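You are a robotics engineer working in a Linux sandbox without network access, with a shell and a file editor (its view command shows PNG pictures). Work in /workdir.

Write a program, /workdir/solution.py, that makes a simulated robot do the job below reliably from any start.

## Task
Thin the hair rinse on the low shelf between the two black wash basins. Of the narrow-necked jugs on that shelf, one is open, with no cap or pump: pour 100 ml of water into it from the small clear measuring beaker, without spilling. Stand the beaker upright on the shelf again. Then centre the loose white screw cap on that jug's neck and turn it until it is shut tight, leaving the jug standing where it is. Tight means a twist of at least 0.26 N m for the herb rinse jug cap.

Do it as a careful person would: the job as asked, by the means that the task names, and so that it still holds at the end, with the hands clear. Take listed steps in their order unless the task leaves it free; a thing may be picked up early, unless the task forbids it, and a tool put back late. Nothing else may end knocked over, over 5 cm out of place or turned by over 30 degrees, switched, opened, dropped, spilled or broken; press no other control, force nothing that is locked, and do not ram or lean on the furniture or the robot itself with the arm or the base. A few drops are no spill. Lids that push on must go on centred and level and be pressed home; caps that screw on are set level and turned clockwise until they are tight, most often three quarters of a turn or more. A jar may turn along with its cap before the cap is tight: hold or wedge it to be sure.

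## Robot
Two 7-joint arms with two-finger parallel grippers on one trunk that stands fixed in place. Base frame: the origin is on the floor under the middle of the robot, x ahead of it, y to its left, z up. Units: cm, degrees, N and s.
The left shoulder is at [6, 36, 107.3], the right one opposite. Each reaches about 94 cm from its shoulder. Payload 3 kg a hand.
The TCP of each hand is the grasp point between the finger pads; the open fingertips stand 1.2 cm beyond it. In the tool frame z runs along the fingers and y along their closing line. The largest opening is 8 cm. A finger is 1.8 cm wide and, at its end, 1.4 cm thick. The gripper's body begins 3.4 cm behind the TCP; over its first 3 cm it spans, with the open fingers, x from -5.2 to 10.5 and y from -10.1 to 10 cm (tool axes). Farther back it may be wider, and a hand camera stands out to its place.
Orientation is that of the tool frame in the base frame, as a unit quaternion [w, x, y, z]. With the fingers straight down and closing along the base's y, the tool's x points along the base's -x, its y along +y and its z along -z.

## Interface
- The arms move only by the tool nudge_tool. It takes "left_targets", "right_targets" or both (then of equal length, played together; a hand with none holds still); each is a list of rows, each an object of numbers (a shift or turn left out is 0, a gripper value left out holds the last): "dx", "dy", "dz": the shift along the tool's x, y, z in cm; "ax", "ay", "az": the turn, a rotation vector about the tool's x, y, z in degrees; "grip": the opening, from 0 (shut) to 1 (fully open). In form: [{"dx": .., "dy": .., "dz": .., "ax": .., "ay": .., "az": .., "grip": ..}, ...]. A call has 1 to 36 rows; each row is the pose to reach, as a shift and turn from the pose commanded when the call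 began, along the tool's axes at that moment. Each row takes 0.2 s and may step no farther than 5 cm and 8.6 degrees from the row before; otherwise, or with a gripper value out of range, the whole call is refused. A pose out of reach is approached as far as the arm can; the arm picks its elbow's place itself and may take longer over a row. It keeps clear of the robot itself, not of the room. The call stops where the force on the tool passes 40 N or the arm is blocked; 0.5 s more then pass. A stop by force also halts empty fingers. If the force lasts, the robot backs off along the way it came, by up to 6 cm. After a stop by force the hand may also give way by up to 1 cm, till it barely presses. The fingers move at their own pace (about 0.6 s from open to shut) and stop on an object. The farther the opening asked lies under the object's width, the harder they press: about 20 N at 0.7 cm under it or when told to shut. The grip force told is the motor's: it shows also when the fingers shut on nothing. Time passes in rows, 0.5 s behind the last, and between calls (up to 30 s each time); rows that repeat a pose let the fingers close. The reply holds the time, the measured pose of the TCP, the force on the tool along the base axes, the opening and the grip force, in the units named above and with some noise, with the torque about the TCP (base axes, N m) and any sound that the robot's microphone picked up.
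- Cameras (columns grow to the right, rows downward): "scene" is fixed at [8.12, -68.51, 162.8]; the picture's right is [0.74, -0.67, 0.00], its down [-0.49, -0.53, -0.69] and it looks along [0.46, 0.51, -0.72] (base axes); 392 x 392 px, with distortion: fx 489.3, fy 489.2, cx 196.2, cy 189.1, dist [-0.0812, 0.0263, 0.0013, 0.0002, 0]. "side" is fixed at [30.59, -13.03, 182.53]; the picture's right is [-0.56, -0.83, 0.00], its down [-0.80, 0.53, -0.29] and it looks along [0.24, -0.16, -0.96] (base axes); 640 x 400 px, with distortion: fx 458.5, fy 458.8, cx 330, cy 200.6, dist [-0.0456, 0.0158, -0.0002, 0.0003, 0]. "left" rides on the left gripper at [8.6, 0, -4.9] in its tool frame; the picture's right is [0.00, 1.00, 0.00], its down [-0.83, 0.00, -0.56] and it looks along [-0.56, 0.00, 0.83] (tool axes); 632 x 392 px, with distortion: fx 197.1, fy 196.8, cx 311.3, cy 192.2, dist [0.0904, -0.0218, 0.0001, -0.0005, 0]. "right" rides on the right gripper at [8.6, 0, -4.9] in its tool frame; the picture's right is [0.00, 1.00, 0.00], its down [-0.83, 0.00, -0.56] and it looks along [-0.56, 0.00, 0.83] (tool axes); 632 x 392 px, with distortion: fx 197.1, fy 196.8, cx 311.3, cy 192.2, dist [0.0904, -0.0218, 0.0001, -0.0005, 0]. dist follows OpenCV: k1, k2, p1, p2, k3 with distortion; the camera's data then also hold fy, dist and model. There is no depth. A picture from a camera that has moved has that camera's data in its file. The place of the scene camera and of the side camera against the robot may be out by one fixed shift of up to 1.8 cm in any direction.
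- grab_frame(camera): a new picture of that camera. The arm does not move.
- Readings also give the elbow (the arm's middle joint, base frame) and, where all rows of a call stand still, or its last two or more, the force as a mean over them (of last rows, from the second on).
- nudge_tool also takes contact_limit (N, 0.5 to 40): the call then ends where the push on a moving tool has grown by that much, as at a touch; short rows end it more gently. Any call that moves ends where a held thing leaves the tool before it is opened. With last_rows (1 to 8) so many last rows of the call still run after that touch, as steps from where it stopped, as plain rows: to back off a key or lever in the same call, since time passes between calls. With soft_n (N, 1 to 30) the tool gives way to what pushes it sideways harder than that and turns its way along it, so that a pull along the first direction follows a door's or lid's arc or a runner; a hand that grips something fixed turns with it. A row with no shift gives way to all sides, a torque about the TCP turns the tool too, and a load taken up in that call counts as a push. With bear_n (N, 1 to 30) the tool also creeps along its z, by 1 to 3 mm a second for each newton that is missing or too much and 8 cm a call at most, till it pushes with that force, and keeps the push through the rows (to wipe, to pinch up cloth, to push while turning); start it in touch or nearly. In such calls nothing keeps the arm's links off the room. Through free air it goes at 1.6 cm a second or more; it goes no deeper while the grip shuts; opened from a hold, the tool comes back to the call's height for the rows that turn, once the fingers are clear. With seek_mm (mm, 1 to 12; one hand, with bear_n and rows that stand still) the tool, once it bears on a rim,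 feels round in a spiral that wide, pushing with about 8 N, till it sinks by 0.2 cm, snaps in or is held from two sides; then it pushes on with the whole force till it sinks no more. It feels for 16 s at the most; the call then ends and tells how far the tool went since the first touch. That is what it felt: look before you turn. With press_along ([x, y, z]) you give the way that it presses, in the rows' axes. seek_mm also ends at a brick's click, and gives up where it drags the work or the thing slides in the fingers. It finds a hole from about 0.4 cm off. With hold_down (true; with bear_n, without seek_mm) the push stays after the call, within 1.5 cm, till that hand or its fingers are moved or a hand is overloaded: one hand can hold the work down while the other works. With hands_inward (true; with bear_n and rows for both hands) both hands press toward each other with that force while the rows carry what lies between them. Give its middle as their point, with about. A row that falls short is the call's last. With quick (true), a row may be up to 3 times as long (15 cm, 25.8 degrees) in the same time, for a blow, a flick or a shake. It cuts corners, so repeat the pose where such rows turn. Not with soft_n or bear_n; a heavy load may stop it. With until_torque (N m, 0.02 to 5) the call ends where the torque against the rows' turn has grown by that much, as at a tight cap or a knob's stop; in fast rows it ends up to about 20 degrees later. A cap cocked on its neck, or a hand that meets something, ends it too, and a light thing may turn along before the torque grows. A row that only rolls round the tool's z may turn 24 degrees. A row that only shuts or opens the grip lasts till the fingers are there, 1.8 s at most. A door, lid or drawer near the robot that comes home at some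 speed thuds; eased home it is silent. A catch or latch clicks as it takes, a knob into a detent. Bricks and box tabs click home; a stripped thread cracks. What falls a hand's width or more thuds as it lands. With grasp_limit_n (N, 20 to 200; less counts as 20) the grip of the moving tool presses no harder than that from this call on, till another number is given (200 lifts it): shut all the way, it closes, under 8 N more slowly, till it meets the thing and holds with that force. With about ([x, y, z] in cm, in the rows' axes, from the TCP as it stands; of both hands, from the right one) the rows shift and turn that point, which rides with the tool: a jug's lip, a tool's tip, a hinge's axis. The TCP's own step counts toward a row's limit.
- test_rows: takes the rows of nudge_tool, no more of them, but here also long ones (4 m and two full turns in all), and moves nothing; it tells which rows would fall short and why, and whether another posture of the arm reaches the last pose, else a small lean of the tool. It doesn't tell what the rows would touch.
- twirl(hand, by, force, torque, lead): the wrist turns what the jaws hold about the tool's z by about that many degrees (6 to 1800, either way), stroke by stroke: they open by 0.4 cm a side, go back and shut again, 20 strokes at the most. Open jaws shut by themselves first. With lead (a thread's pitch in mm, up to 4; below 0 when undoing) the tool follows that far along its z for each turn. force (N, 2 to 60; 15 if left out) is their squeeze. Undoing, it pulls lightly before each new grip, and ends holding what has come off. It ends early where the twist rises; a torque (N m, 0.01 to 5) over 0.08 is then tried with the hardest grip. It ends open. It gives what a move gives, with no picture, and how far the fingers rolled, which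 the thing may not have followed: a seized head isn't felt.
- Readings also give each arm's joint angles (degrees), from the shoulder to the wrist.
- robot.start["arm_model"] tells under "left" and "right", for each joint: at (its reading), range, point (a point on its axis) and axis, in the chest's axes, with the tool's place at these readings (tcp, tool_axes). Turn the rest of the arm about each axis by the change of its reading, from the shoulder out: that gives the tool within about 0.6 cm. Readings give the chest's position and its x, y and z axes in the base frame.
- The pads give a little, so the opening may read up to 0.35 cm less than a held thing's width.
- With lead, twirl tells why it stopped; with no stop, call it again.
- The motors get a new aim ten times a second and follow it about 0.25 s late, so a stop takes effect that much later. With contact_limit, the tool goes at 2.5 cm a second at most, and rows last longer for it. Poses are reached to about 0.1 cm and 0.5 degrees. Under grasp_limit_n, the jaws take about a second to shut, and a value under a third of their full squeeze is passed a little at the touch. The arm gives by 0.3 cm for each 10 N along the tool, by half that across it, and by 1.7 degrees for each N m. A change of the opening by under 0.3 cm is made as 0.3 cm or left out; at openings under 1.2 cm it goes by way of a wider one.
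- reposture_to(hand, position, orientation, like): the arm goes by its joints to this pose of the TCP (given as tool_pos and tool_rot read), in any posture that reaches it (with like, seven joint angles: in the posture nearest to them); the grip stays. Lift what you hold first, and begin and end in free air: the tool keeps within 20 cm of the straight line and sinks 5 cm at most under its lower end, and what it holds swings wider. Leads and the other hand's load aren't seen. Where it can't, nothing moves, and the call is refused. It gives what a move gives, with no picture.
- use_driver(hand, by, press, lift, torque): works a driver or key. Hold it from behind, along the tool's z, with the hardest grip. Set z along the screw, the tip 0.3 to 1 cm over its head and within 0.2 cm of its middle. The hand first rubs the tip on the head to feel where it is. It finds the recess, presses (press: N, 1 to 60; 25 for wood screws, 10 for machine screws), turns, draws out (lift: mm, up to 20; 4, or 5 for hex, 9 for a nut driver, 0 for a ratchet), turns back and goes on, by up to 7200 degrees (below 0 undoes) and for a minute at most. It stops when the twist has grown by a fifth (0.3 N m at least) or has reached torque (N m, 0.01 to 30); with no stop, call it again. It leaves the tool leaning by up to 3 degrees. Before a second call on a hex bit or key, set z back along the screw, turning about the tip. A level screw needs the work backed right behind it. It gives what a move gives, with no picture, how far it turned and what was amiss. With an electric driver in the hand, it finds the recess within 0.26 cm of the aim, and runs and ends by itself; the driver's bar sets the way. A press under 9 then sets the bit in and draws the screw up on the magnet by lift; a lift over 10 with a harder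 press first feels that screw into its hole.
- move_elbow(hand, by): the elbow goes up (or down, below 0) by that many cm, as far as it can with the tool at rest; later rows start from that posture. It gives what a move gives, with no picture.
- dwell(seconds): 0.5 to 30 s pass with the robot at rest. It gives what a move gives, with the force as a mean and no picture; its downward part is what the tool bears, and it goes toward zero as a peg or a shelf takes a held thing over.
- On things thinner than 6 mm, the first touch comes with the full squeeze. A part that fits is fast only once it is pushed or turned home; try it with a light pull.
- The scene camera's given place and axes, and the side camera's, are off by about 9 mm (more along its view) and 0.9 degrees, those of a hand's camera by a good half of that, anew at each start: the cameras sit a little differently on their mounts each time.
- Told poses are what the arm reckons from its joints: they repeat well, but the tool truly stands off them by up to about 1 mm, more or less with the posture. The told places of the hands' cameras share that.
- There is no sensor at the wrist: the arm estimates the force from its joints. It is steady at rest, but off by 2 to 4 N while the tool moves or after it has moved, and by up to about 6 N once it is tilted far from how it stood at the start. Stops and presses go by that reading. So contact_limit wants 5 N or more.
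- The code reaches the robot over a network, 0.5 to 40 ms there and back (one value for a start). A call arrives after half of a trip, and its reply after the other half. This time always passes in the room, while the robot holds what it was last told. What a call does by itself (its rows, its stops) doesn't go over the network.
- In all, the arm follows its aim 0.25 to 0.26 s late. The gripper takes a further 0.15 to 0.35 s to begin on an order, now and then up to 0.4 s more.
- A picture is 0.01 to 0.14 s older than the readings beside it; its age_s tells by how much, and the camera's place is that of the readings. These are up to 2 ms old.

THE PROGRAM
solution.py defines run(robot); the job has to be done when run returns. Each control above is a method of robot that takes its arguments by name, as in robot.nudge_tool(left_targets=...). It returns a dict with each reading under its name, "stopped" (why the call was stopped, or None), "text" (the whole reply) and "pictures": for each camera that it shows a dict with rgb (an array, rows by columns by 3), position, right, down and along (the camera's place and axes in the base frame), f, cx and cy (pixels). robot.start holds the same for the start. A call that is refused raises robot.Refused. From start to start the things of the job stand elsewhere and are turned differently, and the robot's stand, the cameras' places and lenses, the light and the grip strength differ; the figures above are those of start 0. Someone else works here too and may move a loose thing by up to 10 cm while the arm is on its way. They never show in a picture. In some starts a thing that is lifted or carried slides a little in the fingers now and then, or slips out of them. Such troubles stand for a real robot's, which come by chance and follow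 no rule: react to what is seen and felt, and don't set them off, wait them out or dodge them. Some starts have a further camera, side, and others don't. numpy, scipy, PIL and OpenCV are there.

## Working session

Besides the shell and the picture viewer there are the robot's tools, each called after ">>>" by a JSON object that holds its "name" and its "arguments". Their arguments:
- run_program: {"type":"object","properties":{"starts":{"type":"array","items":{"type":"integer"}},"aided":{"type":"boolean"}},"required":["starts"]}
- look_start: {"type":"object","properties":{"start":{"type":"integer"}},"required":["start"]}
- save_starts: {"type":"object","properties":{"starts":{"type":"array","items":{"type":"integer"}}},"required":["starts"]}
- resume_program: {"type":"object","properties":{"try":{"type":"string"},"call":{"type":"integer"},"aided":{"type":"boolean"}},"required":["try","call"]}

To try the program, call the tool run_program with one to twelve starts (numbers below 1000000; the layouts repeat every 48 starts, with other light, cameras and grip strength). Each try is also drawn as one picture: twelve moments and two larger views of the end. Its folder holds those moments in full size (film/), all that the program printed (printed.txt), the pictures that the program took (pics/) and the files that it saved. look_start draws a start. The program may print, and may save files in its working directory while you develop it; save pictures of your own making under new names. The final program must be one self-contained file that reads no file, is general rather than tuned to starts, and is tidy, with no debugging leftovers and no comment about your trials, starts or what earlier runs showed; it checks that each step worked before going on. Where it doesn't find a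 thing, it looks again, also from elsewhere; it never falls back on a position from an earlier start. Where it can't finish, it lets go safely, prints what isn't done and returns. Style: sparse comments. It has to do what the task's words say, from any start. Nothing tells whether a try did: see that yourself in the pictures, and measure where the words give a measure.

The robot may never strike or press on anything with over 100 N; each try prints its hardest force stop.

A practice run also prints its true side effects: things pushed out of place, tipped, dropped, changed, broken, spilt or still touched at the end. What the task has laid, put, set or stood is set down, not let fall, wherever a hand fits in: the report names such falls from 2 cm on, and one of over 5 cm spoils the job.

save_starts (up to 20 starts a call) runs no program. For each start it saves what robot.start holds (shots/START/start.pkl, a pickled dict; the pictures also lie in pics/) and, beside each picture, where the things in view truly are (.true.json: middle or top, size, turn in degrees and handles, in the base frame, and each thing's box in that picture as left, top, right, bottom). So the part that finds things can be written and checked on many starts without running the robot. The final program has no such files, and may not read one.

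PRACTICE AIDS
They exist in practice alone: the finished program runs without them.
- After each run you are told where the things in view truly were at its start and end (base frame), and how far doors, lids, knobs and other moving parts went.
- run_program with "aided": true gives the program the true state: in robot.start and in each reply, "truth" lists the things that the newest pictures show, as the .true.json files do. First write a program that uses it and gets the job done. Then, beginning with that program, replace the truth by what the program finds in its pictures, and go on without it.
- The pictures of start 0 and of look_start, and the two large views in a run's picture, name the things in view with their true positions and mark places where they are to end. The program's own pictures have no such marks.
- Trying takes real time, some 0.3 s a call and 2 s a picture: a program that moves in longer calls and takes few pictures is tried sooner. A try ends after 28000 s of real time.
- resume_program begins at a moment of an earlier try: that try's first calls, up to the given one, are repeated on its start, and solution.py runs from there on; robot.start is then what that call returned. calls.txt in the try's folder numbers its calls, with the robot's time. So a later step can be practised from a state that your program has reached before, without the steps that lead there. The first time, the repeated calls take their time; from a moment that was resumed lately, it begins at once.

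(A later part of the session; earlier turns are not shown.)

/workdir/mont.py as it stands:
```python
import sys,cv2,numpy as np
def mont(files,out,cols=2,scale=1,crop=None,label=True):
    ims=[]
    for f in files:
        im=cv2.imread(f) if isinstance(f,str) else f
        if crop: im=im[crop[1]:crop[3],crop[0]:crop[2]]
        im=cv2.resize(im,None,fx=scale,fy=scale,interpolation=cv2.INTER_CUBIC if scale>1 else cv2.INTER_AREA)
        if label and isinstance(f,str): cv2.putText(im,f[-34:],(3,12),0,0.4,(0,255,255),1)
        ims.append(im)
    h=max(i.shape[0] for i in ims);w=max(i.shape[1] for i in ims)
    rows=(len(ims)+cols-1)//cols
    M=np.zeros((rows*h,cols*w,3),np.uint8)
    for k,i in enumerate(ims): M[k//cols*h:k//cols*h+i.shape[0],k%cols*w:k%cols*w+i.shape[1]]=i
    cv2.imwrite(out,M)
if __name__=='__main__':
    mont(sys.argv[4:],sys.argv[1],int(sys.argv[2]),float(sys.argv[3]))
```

>>> {"name": "run_program", "arguments": {"starts": [134,135,136,137,138,139,140,141,142,143,144,145]}}

```text
start 134: the program ran to its end; ended at 207 s after 135 calls; force stops 0; side effects: none; picture: runs/065_start134/film.png
truly, at the start (base frame, cm): measuring beaker middle [54.8, -18.8, 70.5], turned -83.0 degrees; herb rinse jug middle [67.4, -30.8, 78.9], turned -94.0 degrees; shampoo shelf top [63.0, -27.0, 65.5], turned -90.0 degrees; shampoo pump middle [70.2, -6.2, 100.0], slid to -0.0 (shut 0.0, open 1.8); yellow scrub sponge middle [75.5, -27.8, 124.8]; blue shampoo jug cap middle [67.5, -42.4, 91.7], turned -94.0 degrees; detangler jug cap middle [67.5, -18.8, 91.7], turned -98.0 degrees; left bowl tap knob middle [67.5, 12.2, 93.0], turned to 0.0 degrees (shut 0.0, open 90.0)
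truly, at the end (base frame, cm): measuring beaker middle [53.0, -12.8, 70.5], turned -72.0 degrees; herb rinse jug middle [67.4, -30.6, 78.9], turned -96.0 degrees; shampoo shelf top [63.0, -27.0, 65.5], turned -90.0 degrees; herb rinse jug cap middle [67.5, -30.5, 91.7], turned 62.0 degrees; blue shampoo jug cap middle [67.5, -42.4, 91.7], turned -94.0 degrees; detangler jug cap middle [67.5, -18.8, 91.7], turned -98.0 degrees; shampoo pump middle [70.2, -6.2, 100.0], slid to -0.0 (shut 0.0, open 1.8); detangler jug middle [67.4, -18.9, 78.9], turned -98.0 degrees; blue shampoo jug middle [67.4, -42.5, 78.9], turned -94.0 degrees; frosted mixing jar middle [53.8, -46.5, 76.5], turned -90.0 degrees; yellow scrub sponge middle [75.5, -27.8, 124.8]; shampoo pump jug middle [71.8, -4.9, 81.1], turned -52.0 degrees; left bowl tap knob middle [67.5, 12.2, 93.0], turned to 0.0 degrees (shut 0.0, open 90.0); drain hair strainer middle [52.3, -3.7, 67.2], turned -90.0 degrees
truly, parts that move: shampoo pump slides from 0 (shut) to 18 (open) mm: -0 at the start, -0 to -0 on the way, -0 at the end; left bowl tap knob turns from 0 (shut) to 90 (open) degrees: 0 at the start, 0 to 0 on the way, 0 at the end
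Poured 97 ml.
The cap is tight.

start 135: the program ran to its end; ended at 209 s after 135 calls; force stops 0; side effects: none; picture: runs/065_start135/film.png
truly, at the start (base frame, cm): measuring beaker middle [54.0, -13.8, 70.5], turned -119.0 degrees; herb rinse jug middle [67.4, -30.8, 78.9], turned -94.0 degrees; shampoo shelf top [63.0, -27.0, 65.5], turned -90.0 degrees; yellow scrub sponge middle [75.5, -27.8, 124.8]; shampoo pump middle [70.2, -6.2, 100.0], slid to -0.0 (shut 0.0, open 1.8); blue shampoo jug cap middle [67.5, -42.4, 91.7], turned -94.0 degrees; left bowl tap knob middle [67.5, 12.2, 93.0], turned to 0.0 degrees (shut 0.0, open 90.0); detangler jug cap middle [67.5, -18.8, 91.7], turned -98.0 degrees
truly, at the end (base frame, cm): measuring beaker middle [52.9, -12.7, 70.5], turned -118.0 degrees; herb rinse jug middle [67.7, -30.6, 78.9], turned -101.0 degrees; shampoo shelf top [63.0, -27.0, 65.5], turned -90.0 degrees; herb rinse jug cap middle [67.8, -30.5, 91.7], turned 48.0 degrees; detangler jug cap middle [67.5, -18.8, 91.7], turned -98.0 degrees; blue shampoo jug cap middle [67.5, -42.4, 91.7], turned -94.0 degrees; shampoo pump middle [70.2, -6.2, 100.0], slid to -0.0 (shut 0.0, open 1.8); detangler jug middle [67.4, -18.9, 78.9], turned -98.0 degrees; blue shampoo jug middle [67.4, -42.5, 78.9], turned -94.0 degrees; frosted mixing jar middle [53.8, -46.5, 76.5], turned -90.0 degrees; yellow scrub sponge middle [75.5, -27.8, 124.8]; shampoo pump jug middle [71.8, -5.0, 81.1], turned -52.0 degrees; left bowl tap knob middle [67.5, 12.2, 93.0], turned to 0.0 degrees (shut 0.0, open 90.0); drain hair strainer middle [52.3, -3.7, 67.2], turned -90.0 degrees
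truly, parts that move: shampoo pump slides from 0 (shut) to 18 (open) mm: -0 at the start, -0 to -0 on the way, -0 at the end; left bowl tap knob turns from 0 (shut) to 90 (open) degrees: 0 at the start, 0 to 0 on the way, 0 at the end
Poured 99 ml.
The cap is tight.

start 136: the program ran to its end; ended at 207 s after 134 calls; force stops 0; side effects: none; picture: runs/065_start136/film.png
truly, at the start (base frame, cm): measuring beaker middle [58.9, -18.7, 70.5], turned -27.0 degrees; herb rinse jug middle [72.4, -30.8, 78.9], turned -94.0 degrees; shampoo shelf top [68.0, -27.0, 65.5], turned -90.0 degrees; shampoo pump middle [75.2, -6.2, 100.0], slid to -0.0 (shut 0.0, open 1.8); left bowl tap knob middle [72.5, 12.2, 93.0], turned to 0.0 degrees (shut 0.0, open 90.0); yellow scrub sponge middle [80.5, -27.8, 124.8]; detangler jug cap middle [72.5, -18.8, 91.7], turned -98.0 degrees; blue shampoo jug cap middle [72.5, -42.4, 91.7], turned -94.0 degrees
truly, at the end (base frame, cm): measuring beaker middle [58.0, -12.6, 70.5], turned -17.0 degrees; herb rinse jug middle [72.8, -30.6, 78.9], turned -105.0 degrees; shampoo shelf top [68.0, -27.0, 65.5], turned -90.0 degrees; herb rinse jug cap middle [72.9, -30.6, 91.7], turned 44.0 degrees; blue shampoo jug cap middle [72.5, -42.4, 91.7], turned -94.0 degrees; detangler jug cap middle [72.5, -18.8, 91.7], turned -98.0 degrees; shampoo pump middle [75.2, -6.2, 100.0], slid to -0.0 (shut 0.0, open 1.8); detangler jug middle [72.4, -18.9, 78.9], turned -98.0 degrees; blue shampoo jug middle [72.4, -42.5, 78.9], turned -94.0 degrees; frosted mixing jar middle [58.8, -46.5, 76.5], turned -90.0 degrees; yellow scrub sponge middle [80.5, -27.8, 124.8]; shampoo pump jug middle [76.8, -5.0, 81.1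], turned -52.0 degrees; drain hair strainer middle [57.3, -3.7, 67.2], turned -90.0 degrees
truly, parts that move: shampoo pump slides from 0 (shut) to 18 (open) mm: -0 at the start, -0 to -0 on the way, -0 at the end; left bowl tap knob turns from 0 (shut) to 90 (open) degrees: 0 at the start, 0 to 0 on the way, 0 at the end
Poured 103 ml.
The cap is tight.

start 137: the program ran to its end; ended at 210 s after 136 calls; force stops 0; side effects: none; picture: runs/065_start137/film.png
truly, at the start (base frame, cm): measuring beaker middle [54.8, -15.6, 70.5], turned -108.0 degrees; herb rinse jug middle [67.4, -30.8, 78.9], turned -94.0 degrees; shampoo shelf top [63.0, -27.0, 65.5], turned -90.0 degrees; shampoo pump middle [70.2, -6.2, 100.0], slid to -0.0 (shut 0.0, open 1.8); left bowl tap knob middle [67.5, 12.2, 93.0], turned to 0.0 degrees (shut 0.0, open 90.0); yellow scrub sponge middle [75.5, -27.8, 124.8]; detangler jug cap middle [67.5, -18.8, 91.7], turned -98.0 degrees; blue shampoo jug cap middle [67.5, -42.4, 91.7], turned -94.0 degrees
truly, at the end (base frame, cm): measuring beaker middle [52.9, -12.6, 70.5], turned -108.0 degrees; herb rinse jug middle [67.3, -30.7, 78.9], turned -103.0 degrees; shampoo shelf top [63.0, -27.0, 65.5], turned -90.0 degrees; herb rinse jug cap middle [67.4, -30.6, 91.7], turned 46.0 degrees; blue shampoo jug cap middle [67.5, -42.4, 91.7], turned -94.0 degrees; detangler jug cap middle [67.5, -18.8, 91.7], turned -98.0 degrees; shampoo pump middle [70.2, -6.2, 100.0], slid to -0.0 (shut 0.0, open 1.8); detangler jug middle [67.4, -18.9, 78.9], turned -98.0 degrees; blue shampoo jug middle [67.4, -42.5, 78.9], turned -94.0 degrees; frosted mixing jar middle [53.8, -46.5, 76.5], turned -90.0 degrees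; yellow scrub sponge middle [75.5, -27.8, 124.8]; shampoo pump jug middle [71.8, -4.9, 81.1], turned -52.0 degrees; left bowl tap knob middle [67.5, 12.2, 93.0], turned to 0.0 degrees (shut 0.0, open 90.0); drain hair strainer middle [52.3, -3.7, 67.2], turned -90.0 degrees
truly, parts that move: shampoo pump slides from 0 (shut) to 18 (open) mm: -0 at the start, -0 to -0 on the way, -0 at the end; left bowl tap knob turns from 0 (shut) to 90 (open) degrees: 0 at the start, 0 to 0 on the way, 0 at the end
Poured 101 ml.
The cap is tight.

start 138: the program ran to its end; ended at 207 s after 134 calls; force stops 0; side effects: none; picture: runs/065_start138/film.png
truly, at the start (base frame, cm): measuring beaker middle [58.6, -21.0, 70.5], turned 67.0 degrees; herb rinse jug middle [72.4, -30.8, 78.9], turned -94.0 degrees; shampoo shelf top [68.0, -27.0, 65.5], turned -90.0 degrees; shampoo pump middle [75.2, -6.2, 100.0], slid to -0.0 (shut 0.0, open 1.8); left bowl tap knob middle [72.5, 12.2, 93.0], turned to 0.0 degrees (shut 0.0, open 90.0); yellow scrub sponge middle [80.5, -27.8, 124.8]; detangler jug cap middle [72.5, -18.8, 91.7], turned -98.0 degrees; blue shampoo jug cap middle [72.5, -42.4, 91.7], turned -94.0 degrees
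truly, at the end (base frame, cm): measuring beaker middle [58.1, -12.7, 70.5], turned 87.0 degrees; herb rinse jug middle [72.6, -30.8, 78.9], turned -103.0 degrees; shampoo shelf top [68.0, -27.0, 65.5], turned -90.0 degrees; herb rinse jug cap middle [72.7, -30.7, 91.7], turned 46.0 degrees; blue shampoo jug cap middle [72.5, -42.4, 91.7], turned -94.0 degrees; detangler jug cap middle [72.5, -18.8, 91.7], turned -98.0 degrees; shampoo pump middle [75.2, -6.2, 100.0], slid to -0.0 (shut 0.0, open 1.8); detangler jug middle [72.4, -18.9, 78.9], turned -98.0 degrees; blue shampoo jug middle [72.4, -42.5, 78.9], turned -94.0 degrees; frosted mixing jar middle [58.8, -46.5, 76.5], turned -90.0 degrees; yellow scrub sponge middle [80.5, -27.8, 124.8]; shampoo pump jug middle [76.8, -4.9, 81.1], turned -52.0 degrees; drain hair strainer middle [57.3, -3.7, 67.2], turned -90.0 degrees
truly, parts that move: shampoo pump slides from 0 (shut) to 18 (open) mm: -0 at the start, -0 to -0 on the way, -0 at the end; left bowl tap knob turns from 0 (shut) to 90 (open) degrees: 0 at the start, 0 to 0 on the way, 0 at the end
Poured 100 ml.
The cap is tight.

start 139: the program ran to its end; ended at 208 s after 135 calls; force stops 0; side effects: none; picture: runs/065_start139/film.png
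truly, at the start (base frame, cm): measuring beaker middle [60.0, -15.4, 70.5], turned -147.0 degrees; herb rinse jug middle [72.4, -29.9, 78.9], turned -94.0 degrees; shampoo shelf top [68.0, -27.0, 65.5], turned -90.0 degrees; shampoo pump middle [75.2, -5.3, 100.0], slid to -0.0 (shut 0.0, open 1.8); left bowl tap knob middle [72.5, 12.2, 93.0], turned to 0.0 degrees (shut 0.0, open 90.0); yellow scrub sponge middle [80.5, -27.8, 124.8]; blue shampoo jug cap middle [72.5, -41.5, 91.7], turned -94.0 degrees; detangler jug cap middle [72.5, -17.9, 91.7], turned -98.0 degrees
truly, at the end (base frame, cm): measuring beaker middle [58.0, -15.8, 70.5], turned -157.0 degrees; herb rinse jug middle [72.7, -29.7, 78.9], turned -98.0 degrees; shampoo shelf top [68.0, -27.0, 65.5], turned -90.0 degrees; herb rinse jug cap middle [72.8, -29.6, 91.7], turned 92.0 degrees; detangler jug cap middle [72.5, -17.9, 91.7], turned -98.0 degrees; blue shampoo jug cap middle [72.5, -41.5, 91.7], turned -94.0 degrees; shampoo pump middle [75.2, -5.3, 100.0], slid to -0.0 (shut 0.0, open 1.8); detangler jug middle [72.4, -18.0, 78.9], turned -98.0 degrees; blue shampoo jug middle [72.4, -41.6, 78.9], turned -94.0 degrees; frosted mixing jar middle [58.8, -45.6, 76.5], turned -90.0 degrees; yellow scrub sponge middle [80.5, -27.8, 124.8]; shampoo pump jug middle [76.8, -4.0, 81.1], turned -52.0 degrees; drain hair strainer middle [57.3, -2.8, 67.2], turned -90.0 degrees
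truly, parts that move: shampoo pump slides from 0 (shut) to 18 (open) mm: -0 at the start, -0 to -0 on the way, -0 at the end; left bowl tap knob turns from 0 (shut) to 90 (open) degrees: 0 at the start, 0 to 0 on the way, 0 at the end
Poured 100 ml.
The cap is tight.

start 140: the program ran to its end; ended at 206 s after 134 calls; force stops 0; side effects: none; picture: runs/065_start140/film.png
truly, at the start (base frame, cm): measuring beaker middle [50.9, -21.2, 70.5], turned 108.0 degrees; herb rinse jug middle [66.5, -30.8, 78.9], turned -94.0 degrees; shampoo shelf top [63.0, -27.0, 65.5], turned -90.0 degrees; shampoo pump middle [69.3, -6.2, 100.0], slid to -0.0 (shut 0.0, open 1.8); left bowl tap knob middle [67.5, 12.2, 93.0], turned to 0.0 degrees (shut 0.0, open 90.0); detangler jug cap middle [66.6, -18.8, 91.7], turned -98.0 degrees; yellow scrub sponge middle [75.5, -27.8, 124.8]; blue shampoo jug cap middle [66.6, -42.4, 91.7], turned -94.0 degrees
truly, at the end (base frame, cm): measuring beaker middle [52.0, -12.6, 70.5], turned 128.0 degrees; herb rinse jug middle [66.6, -30.5, 78.9], turned -97.0 degrees; shampoo shelf top [63.0, -27.0, 65.5], turned -90.0 degrees; herb rinse jug cap middle [66.7, -30.5, 91.7], turned 64.0 degrees; detangler jug cap middle [66.6, -18.8, 91.7], turned -98.0 degrees; blue shampoo jug cap middle [66.6, -42.4, 91.7], turned -94.0 degrees; shampoo pump middle [69.3, -6.2, 100.0], slid to -0.0 (shut 0.0, open 1.8); detangler jug middle [66.5, -18.9, 78.9], turned -98.0 degrees; blue shampoo jug middle [66.5, -42.5, 78.9], turned -94.0 degrees; frosted mixing jar middle [52.9, -46.5, 76.5], turned -90.0 degrees; yellow scrub sponge middle [75.5, -27.8, 124.8]; shampoo pump jug middle [70.9, -4.9, 81.1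], turned -52.0 degrees; left bowl tap knob middle [67.5, 12.2, 93.0], turned to 0.0 degrees (shut 0.0, open 90.0); drain hair strainer middle [51.4, -3.7, 67.2], turned -90.0 degrees
truly, parts that move: shampoo pump slides from 0 (shut) to 18 (open) mm: -0 at the start, -0 to -0 on the way, -0 at the end; left bowl tap knob turns from 0 (shut) to 90 (open) degrees: 0 at the start, 0 to 0 on the way, 0 at the end
Poured 101 ml.
The cap is tight.

start 141: the program ran to its end; ended at 211 s after 135 calls; force stops 0; side effects: none; picture: runs/065_start141/film.png
truly, at the start (base frame, cm): measuring beaker middle [55.9, -20.7, 70.5], turned -4.0 degrees; herb rinse jug middle [67.4, -35.8, 78.9], turned -94.0 degrees; shampoo shelf top [63.0, -32.0, 65.5], turned -90.0 degrees; shampoo pump middle [70.2, -11.2, 100.0], slid to -0.0 (shut 0.0, open 1.8); left bowl tap knob middle [67.5, 7.2, 93.0], turned to 0.0 degrees (shut 0.0, open 90.0); detangler jug cap middle [67.5, -23.8, 91.7], turned -98.0 degrees; yellow scrub sponge middle [75.5, -32.8, 124.8]; blue shampoo jug cap middle [67.5, -47.4, 91.7], turned -94.0 degrees
truly, at the end (base frame, cm): measuring beaker middle [53.0, -17.9, 70.5], turned -6.0 degrees; herb rinse jug middle [67.5, -35.7, 78.9], turned -98.0 degrees; shampoo shelf top [63.0, -32.0, 65.5], turned -90.0 degrees; herb rinse jug cap middle [67.6, -35.6, 91.7], turned 51.0 degrees; blue shampoo jug cap middle [67.5, -47.4, 91.7], turned -94.0 degrees; detangler jug cap middle [67.5, -23.8, 91.7], turned -98.0 degrees; shampoo pump middle [70.2, -11.2, 100.0], slid to -0.0 (shut 0.0, open 1.8); detangler jug middle [67.4, -23.9, 78.9], turned -98.0 degrees; blue shampoo jug middle [67.4, -47.5, 78.9],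 turned -94.0 degrees; frosted mixing jar middle [53.8, -51.5, 76.5], turned -90.0 degrees; yellow scrub sponge middle [75.5, -32.8, 124.8]; shampoo pump jug middle [71.8, -10.0, 81.1], turned -52.0 degrees; drain hair strainer middle [52.3, -8.7, 67.2], turned -90.0 degrees
truly, parts that move: shampoo pump slides from 0 (shut) to 18 (open) mm: -0 at the start, -0 to -0 on the way, -0 at the end; left bowl tap knob turns from 0 (shut) to 90 (open) degrees: 0 at the start, 0 to 0 on the way, 0 at the end
Poured 103 ml.
The cap is tight.

start 142: the program ran to its end; ended at 209 s after 135 calls; force stops 0; side effects: none; picture: runs/065_start142/film.png
truly, at the start (base frame, cm): measuring beaker middle [64.7, -12.7, 70.5], turned -94.0 degrees; herb rinse jug middle [77.4, -30.8, 78.9], turned -94.0 degrees; shampoo shelf top [73.0, -27.0, 65.5], turned -90.0 degrees; shampoo pump middle [80.2, -6.2, 100.0], slid to -0.0 (shut 0.0, open 1.8); left bowl tap knob middle [77.5, 12.2, 93.0], turned to 0.0 degrees (shut 0.0, open 90.0); detangler jug cap middle [77.5, -18.8, 91.7], turned -98.0 degrees; yellow scrub sponge middle [85.5, -27.8, 124.8]; blue shampoo jug cap middle [77.5, -42.4, 91.7], turned -94.0 degrees
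truly, at the end (base frame, cm): measuring beaker middle [63.0, -12.7, 70.5], turned -104.0 degrees; herb rinse jug middle [77.7, -30.7, 78.9], turned -109.0 degrees; shampoo shelf top [73.0, -27.0, 65.5], turned -90.0 degrees; herb rinse jug cap middle [77.8, -30.6, 91.7], turned 40.0 degrees; detangler jug cap middle [77.5, -18.8, 91.7], turned -98.0 degrees; blue shampoo jug cap middle [77.5, -42.4, 91.7], turned -94.0 degrees; shampoo pump middle [80.2, -6.2, 100.0], slid to -0.0 (shut 0.0, open 1.8); detangler jug middle [77.4, -18.9, 78.9], turned -98.0 degrees; blue shampoo jug middle [77.4, -42.5, 78.9], turned -94.0 degrees; frosted mixing jar middle [63.8, -46.5, 76.5], turned -90.0 degrees; yellow scrub sponge middle [85.5, -27.8, 124.8]; shampoo pump jug middle [81.8, -5.0, 81.1], turned -52.0 degrees; drain hair strainer middle [62.3, -3.7, 67.2], turned -90.0 degrees
truly, parts that move: shampoo pump slides from 0 (shut) to 18 (open) mm: -0 at the start, -0 to -0 on the way, -0 at the end; left bowl tap knob turns from 0 (shut) to 90 (open) degrees: 0 at the start, 0 to 0 on the way, 0 at the end
Poured 104 ml.
The cap is tight.

start 143: the program ran to its end; ended at 207 s after 134 calls; force stops 0; side effects: none; picture: runs/065_start143/film.png
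truly, at the start (base frame, cm): measuring beaker middle [58.1, -18.7, 70.5], turned -162.0 degrees; herb rinse jug middle [71.0, -30.8, 78.9], turned -94.0 degrees; shampoo shelf top [68.0, -27.0, 65.5], turned -90.0 degrees; shampoo pump middle [73.8, -6.2, 100.0], slid to -0.0 (shut 0.0, open 1.8); yellow scrub sponge middle [80.5, -27.8, 124.8]; left bowl tap knob middle [72.5, 12.2, 93.0], turned to 0.0 degrees (shut 0.0, open 90.0); detangler jug cap middle [71.1, -18.8, 91.7], turned -98.0 degrees
truly, at the end (base frame, cm): measuring beaker middle [57.2, -12.8, 70.5], turned -145.0 degrees; herb rinse jug middle [71.2, -30.7, 78.9], turned -98.0 degrees; shampoo shelf top [68.0, -27.0, 65.5], turned -90.0 degrees; herb rinse jug cap middle [71.2, -30.6, 91.7], turned 51.0 degrees; detangler jug cap middle [71.1, -18.8, 91.7], turned -98.0 degrees; blue shampoo jug cap middle [71.1, -42.4, 91.7], turned -94.0 degrees; shampoo pump middle [73.8, -6.2, 100.0], slid to -0.0 (shut 0.0, open 1.8); detangler jug middle [71.0, -18.9, 78.9], turned -98.0 degrees; blue shampoo jug middle [71.0, -42.5, 78.9], turned -94.0 degrees; frosted mixing jar middle [57.4, -46.5, 76.5], turned -90.0 degrees; yellow scrub sponge middle [80.5, -27.8, 124.8]; shampoo pump jug middle [75.4, -4.9, 81.1], turned -52.0 degrees; drain hair strainer middle [55.9, -3.7, 67.2], turned -90.0 degrees
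truly, parts that move: shampoo pump slides from 0 (shut) to 18 (open) mm: -0 at the start, -0 to -0 on the way, -0 at the end; left bowl tap knob turns from 0 (shut) to 90 (open) degrees: 0 at the start, 0 to 0 on the way, 0 at the end
Poured 103 ml.
The cap is tight.

start 144: the program ran to its end; ended at 213 s after 139 calls; force stops 0; side effects: none; picture: runs/065_start144/film.png
truly, at the start (base frame, cm): measuring beaker middle [51.5, -20.0, 70.5], turned -178.0 degrees; herb rinse jug middle [66.6, -30.8, 78.9], turned -94.0 degrees; shampoo shelf top [63.0, -27.0, 65.5], turned -90.0 degrees; yellow scrub sponge middle [75.5, -27.8, 124.8]; blue shampoo jug cap middle [66.7, -42.4, 91.7], turned -94.0 degrees; shampoo pump middle [69.4, -6.2, 100.0], slid to -0.0 (shut 0.0, open 1.8); detangler jug cap middle [66.7, -18.8, 91.7], turned -98.0 degrees; left bowl tap knob middle [67.5, 12.2, 93.0], turned to 0.0 degrees (shut 0.0, open 90.0)
truly, at the end (base frame, cm): measuring beaker middle [52.3, -11.9, 70.5], turned -154.0 degrees; herb rinse jug middle [66.7, -30.7, 78.9], turned -112.0 degrees; shampoo shelf top [63.0, -27.0, 65.5], turned -90.0 degrees; herb rinse jug cap middle [66.8, -30.7, 91.7], turned 25.0 degrees; blue shampoo jug cap middle [66.7, -42.4, 91.7], turned -94.0 degrees; detangler jug cap middle [66.7, -18.8, 91.7], turned -98.0 degrees; shampoo pump middle [69.4, -6.2, 100.0], slid to -0.0 (shut 0.0, open 1.8); detangler jug middle [66.6, -18.9, 78.9], turned -98.0 degrees; blue shampoo jug middle [66.6, -42.5, 78.9], turned -94.0 degrees; frosted mixing jar middle [53.0, -46.5, 76.5], turned -90.0 degrees; yellow scrub sponge middle [75.5, -27.8, 124.8]; shampoo pump jug middle [71.0, -5.0, 81.1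], turned -52.0 degrees; left bowl tap knob middle [67.5, 12.2, 93.0], turned to 0.0 degrees (shut 0.0, open 90.0); drain hair strainer middle [51.5, -3.7, 67.2], turned -90.0 degrees
truly, parts that move: shampoo pump slides from 0 (shut) to 18 (open) mm: -0 at the start, -0 to -0 on the way, -0 at the end; left bowl tap knob turns from 0 (shut) to 90 (open) degrees: 0 at the start, 0 to 0 on the way, 0 at the end
Poured 103 ml.
The cap is tight.

start 145: the program ran to its end; ended at 208 s after 143 calls; force stops 0; side effects: none; picture: runs/065_start145/film.png
truly, at the start (base frame, cm): measuring beaker middle [37.9, -13.7, 70.5], turned 170.0 degrees; herb rinse jug middle [52.4, -30.8, 78.9], turned -94.0 degrees; shampoo shelf top [48.0, -27.0, 65.5], turned -90.0 degrees; shampoo pump middle [55.2, -6.2, 100.0], slid to -0.0 (shut 0.0, open 1.8); yellow scrub sponge middle [60.5, -27.8, 124.8]; left bowl tap knob middle [52.5, 12.2, 93.0], turned to 0.0 degrees (shut 0.0, open 90.0); detangler jug cap middle [52.5, -18.8, 91.7], turned -98.0 degrees; blue shampoo jug cap middle [52.5, -42.4, 91.7], turned -94.0 degrees
truly, at the end (base frame, cm): measuring beaker middle [38.0, -12.8, 70.5], turned 180.0 degrees; herb rinse jug middle [52.7, -30.7, 78.9], turned -108.0 degrees; shampoo shelf top [48.0, -27.0, 65.5], turned -90.0 degrees; herb rinse jug cap middle [52.8, -30.7, 91.7], turned 27.0 degrees; blue shampoo jug cap middle [52.5, -42.4, 91.7], turned -94.0 degrees; detangler jug cap middle [52.5, -18.8, 91.7], turned -98.0 degrees; shampoo pump middle [55.2, -6.2, 100.0], slid to -0.0 (shut 0.0, open 1.8); detangler jug middle [52.4, -18.9, 78.9], turned -98.0 degrees; blue shampoo jug middle [52.4, -42.5, 78.9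], turned -94.0 degrees; frosted mixing jar middle [38.8, -46.5, 76.5], turned -90.0 degrees; yellow scrub sponge middle [60.5, -27.8, 124.8]; left bowl tap knob middle [52.5, 12.2, 93.0], turned to 0.0 degrees (shut 0.0, open 90.0); shampoo pump jug middle [56.8, -5.0, 81.1], turned -52.0 degrees; sea kelp wash flip cap middle [55.4, 64.2, 111.7], turned to -0.0 degrees (shut 0.0, open 130.0); left spray hose middle [43.1, 37.0, 80.7]; drain hair strainer middle [37.3, -3.7, 67.2], turned -90.0 degrees
truly, parts that move: shampoo pump slides from 0 (shut) to 18 (open) mm: -0 at the start, -0 to -0 on the way, -0 at the end; left bowl tap knob turns from 0 (shut) to 90 (open) degrees: 0 at the start, 0 to 0 on the way, 0 at the end; sea kelp wash flip cap turns from 0 (shut) to 130 (open) degrees: -0 at the start, -0 to -0 on the way, -0 at the end
Poured 100 ml.
The cap is tight.
```

```bash
cd /workdir; python t24.py 065; ls runs/065_start139; tail -22 runs/065_start139/calls.txt | cut -c1-420; cat t24.py
```

```text
calls.txt
film
film.png
pics
printed.txt
solution.py
114 172.6 s nudge_tool
115 176.1 s nudge_tool
116 176.8 s nudge_tool
117 178.4 s nudge_tool
118 180.1 s nudge_tool
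119 183.6 s nudge_tool
120 184.5 s nudge_tool
121 185.6 s nudge_tool
122 187.2 s nudge_tool
123 190.1 s nudge_tool
124 190.8 s nudge_tool
125 193.0 s nudge_tool
126 194.0 s dwell
127 194.0 s grab_frame
128 195.8 s nudge_tool
129 199.5 s nudge_tool
130 200.4 s nudge_tool
131 201.4 s dwell
132 201.4 s grab_frame
133 202.9 s nudge_tool
134 204.4 s nudge_tool
135 208.1 s nudge_tool
import sys,glob,json,cv2,numpy as np,pickle
from mont import mont
ims=[]
for r in sys.argv[1:]:
  for d in sorted(glob.glob(f'runs/{r}*'),key=lambda d:int(d.split('start')[1])):
    fs=sorted(glob.glob(d+'/pics/*_right.json')); P=[json.load(open(f)) for f in fs]
    try:
        side=[i for i,p in enumerate(P) if p['position'][2]<95]
        k=[i for i in range(side[0],len(P)) if P[i]['right'][1]>0.9][0]
    except IndexError: continue
    im=cv2.imread(fs[k][:-4]+'png')[30:160,270:430]
    im=np.clip((im.astype(float)-25)*2,0,255).astype(np.uint8)
    im=cv2.resize(im,None,fx=1.2,fy=1.2,interpolation=cv2.INTER_CUBIC); cv2.putText(im,d[5:],(3,12),0,.45,(0,255,255),1); ims.append(im)
mont(ims,'v/a.png',8)
```

View /workdir/runs/065_start139/film.png

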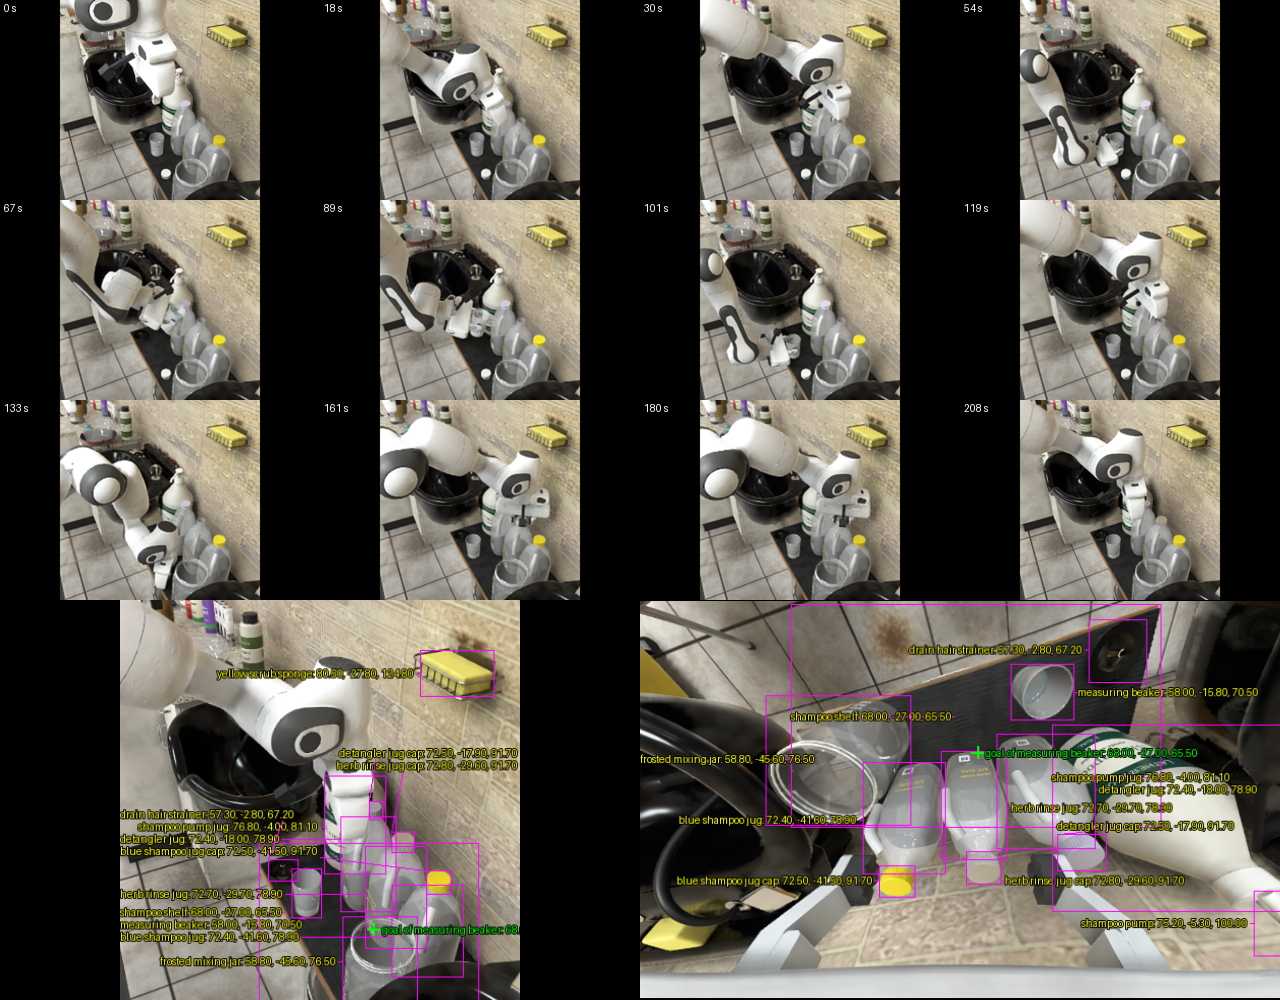

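View /workdir/v/a.png

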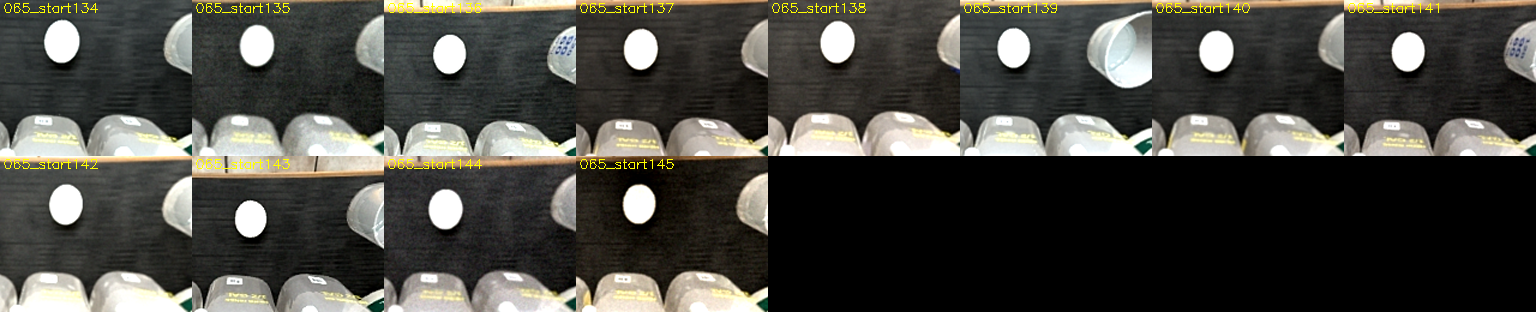

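```bash
cd /workdir; for s in 134 135 139 140 144 145; do echo == $s; tail -16 runs/065_start$s/calls.txt | tr '\n' ';' | sed 's/nudge_tool/n/g'; echo; done
cat > solution.py <<'E'
import numpy as np
def show(tag, r):
    t = {x['name']: x for x in r.get('truth', [])} if r.get('truth') else {}
    print(tag, 'stopped:', r.get('stopped'), 'M', r.get('right_moment'), 'F', r.get('right_ft_force'), 'w', r.get('right_width'), 'g', r.get('right_grasp_force'), 'rot', r.get('right_tool_rot'))
def run(robot):
    show('at', robot.start)
    for k in range(3):
        show('press', robot.nudge_tool(right_targets=[{}] * 6, bear_n=19, hold_down=True))
        show('turn', robot.nudge_tool(right_targets=[{'az': 2.0 * i} for i in range(1, 9)], bear_n=19, until_torque=1.2))
E
```

```text
== 134
120 184.2 s n;121 185.8 s n;122 187.1 s n;123 190.0 s n;124 190.7 s n;125 192.2 s n;126 193.2 s dwell;127 193.2 s grab_frame;128 194.9 s n;129 198.8 s n;130 199.7 s n;131 200.7 s dwell;132 200.7 s grab_frame;133 202.1 s n;134 203.6 s n;135 207.3 s n;
== 135
120 184.3 s n;121 185.4 s n;122 187.7 s n;123 190.6 s n;124 191.3 s n;125 192.8 s n;126 193.8 s dwell;127 193.8 s grab_frame;128 195.6 s n;129 199.7 s n;130 200.6 s n;131 201.6 s dwell;132 201.6 s grab_frame;133 203.1 s n;134 204.7 s n;135 208.6 s n;
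== 139
120 184.5 s n;121 185.6 s n;122 187.2 s n;123 190.1 s n;124 190.8 s n;125 193.0 s n;126 194.0 s dwell;127 194.0 s grab_frame;128 195.8 s n;129 199.5 s n;130 200.4 s n;131 201.4 s dwell;132 201.4 s grab_frame;133 202.9 s n;134 204.4 s n;135 208.1 s n;
== 140
119 183.7 s n;120 184.8 s n;121 186.3 s n;122 189.2 s n;123 189.9 s n;124 191.4 s n;125 192.4 s dwell;126 192.4 s grab_frame;127 194.2 s n;128 197.3 s n;129 198.2 s n;130 199.2 s dwell;131 199.2 s grab_frame;132 200.7 s n;133 202.2 s n;134 206.1 s n;
== 144
124 189.9 s n;125 191.2 s n;126 194.1 s n;127 194.8 s n;128 196.3 s n;129 197.3 s dwell;130 197.3 s grab_frame;131 199.1 s n;132 203.0 s n;133 203.9 s n;134 204.9 s dwell;135 204.9 s grab_frame;136 206.3 s n;137 208.5 s n;138 212.2 s n;139 212.9 s n;
== 145
128 185.4 s n;129 186.5 s n;130 187.8 s n;131 190.7 s n;132 191.4 s n;133 193.2 s n;134 194.2 s dwell;135 194.2 s grab_frame;136 195.9 s n;137 199.8 s n;138 200.7 s n;139 201.7 s dwell;140 201.7 s grab_frame;141 203.2 s n;142 204.8 s n;143 208.5 s n;
```

>>> {"name": "resume_program", "arguments": {"try": "065_start139", "call": 129}}

```text
start 139: the program ran to its end; ended at 212 s after 6 calls; force stops 0; side effects: rinse jug/cap is still touched; picture: runs/066_start139/film.png
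truly, at the start (base frame, cm): measuring beaker middle [60.0, -15.4, 70.5], turned -147.0 degrees; herb rinse jug middle [72.4, -29.9, 78.9], turned -94.0 degrees; shampoo shelf top [68.0, -27.0, 65.5], turned -90.0 degrees; shampoo pump middle [75.2, -5.3, 100.0], slid to -0.0 (shut 0.0, open 1.8); left bowl tap knob middle [72.5, 12.2, 93.0], turned to 0.0 degrees (shut 0.0, open 90.0); yellow scrub sponge middle [80.5, -27.8, 124.8]; blue shampoo jug cap middle [72.5, -41.5, 91.7], turned -94.0 degrees; detangler jug cap middle [72.5, -17.9, 91.7], turned -98.0 degrees
truly, at the end (base frame, cm): measuring beaker middle [58.0, -15.8, 70.5], turned -157.0 degrees; herb rinse jug middle [73.2, -29.9, 78.9], turned -124.0 degrees; shampoo shelf top [68.0, -27.0, 65.5], turned -90.0 degrees; herb rinse jug cap middle [73.3, -29.9, 91.7], turned 66.0 degrees; detangler jug cap middle [72.5, -17.9, 91.7], turned -98.0 degrees; blue shampoo jug cap middle [72.5, -41.5, 91.7], turned -94.0 degrees; detangler jug middle [72.4, -18.0, 78.9], turned -98.0 degrees; blue shampoo jug middle [72.4, -41.6, 78.9], turned -94.0 degrees; shampoo pump middle [75.2, -5.3, 100.0], slid to -0.0 (shut 0.0, open 1.8); frosted mixing jar middle [58.8, -45.6, 76.5], turned -90.0 degrees; shampoo pump jug middle [76.8, -4.0, 81.1], turned -52.0 degrees; yellow scrub sponge middle [80.5, -27.8, 124.8]; drain hair strainer middle [57.3, -2.8, 67.2], turned -90.0 degrees; left bowl tap knob middle [72.5, 12.2, 93.0], turned to 0.0 degrees (shut 0.0, open 90.0)
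truly, parts that move: shampoo pump slides from 0 (shut) to 18 (open) mm: -0 at the start, -0 to -0 on the way, -0 at the end; left bowl tap knob turns from 0 (shut) to 90 (open) degrees: 0 at the start, 0 to 0 on the way, 0 at the end
at stopped: stopped in row 10 (right hand): the torque grew by the amount asked; the commanded pose is now the measured one M [0.03, 0.05, 0.06] F [0.1, 0.6, 0.8] w 4.08 g 38.0 rot [0.006, 0.129, 0.992, 0.002]
press stopped: None M [-0.07, 0.15, -0.02] F [-5.2, -1.5, 18.4] w 4.08 g 37.7 rot [0.009, 0.13, 0.992, 0.001]
turn stopped: None M [-0.22, -0.02, 0.79] F [-0.8, -1.1, 18.7] w 4.11 g 37.9 rot [0.009, 0.252, 0.968, 0.002]
press stopped: None M [-0.2, -0.04, 0.7] F [-0.8, -1.0, 18.5] w 4.11 g 38.0 rot [0.011, 0.254, 0.967, 0.002]
turn stopped: None M [0.02, -0.11, 0.77] F [-0.9, 2.5, 17.8] w 4.11 g 38.3 rot [0.013, 0.384, 0.923, 0.005]
press stopped: None M [0.05, -0.17, 0.45] F [0.7, 2.2, 19.9] w 4.11 g 38.4 rot [0.012, 0.389, 0.921, 0.004]
turn stopped: None M [0.01, -0.22, 0.82] F [2.5, 0.8, 18.7] w 4.08 g 37.5 rot [0.012, 0.509, 0.861, 0.007]
```

```bash
cd /workdir; cp final_v3.py solution.py; md5sum solution.py
```

```text
c0b89dac195024bc736d101a71d2fc8d  solution.py
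```

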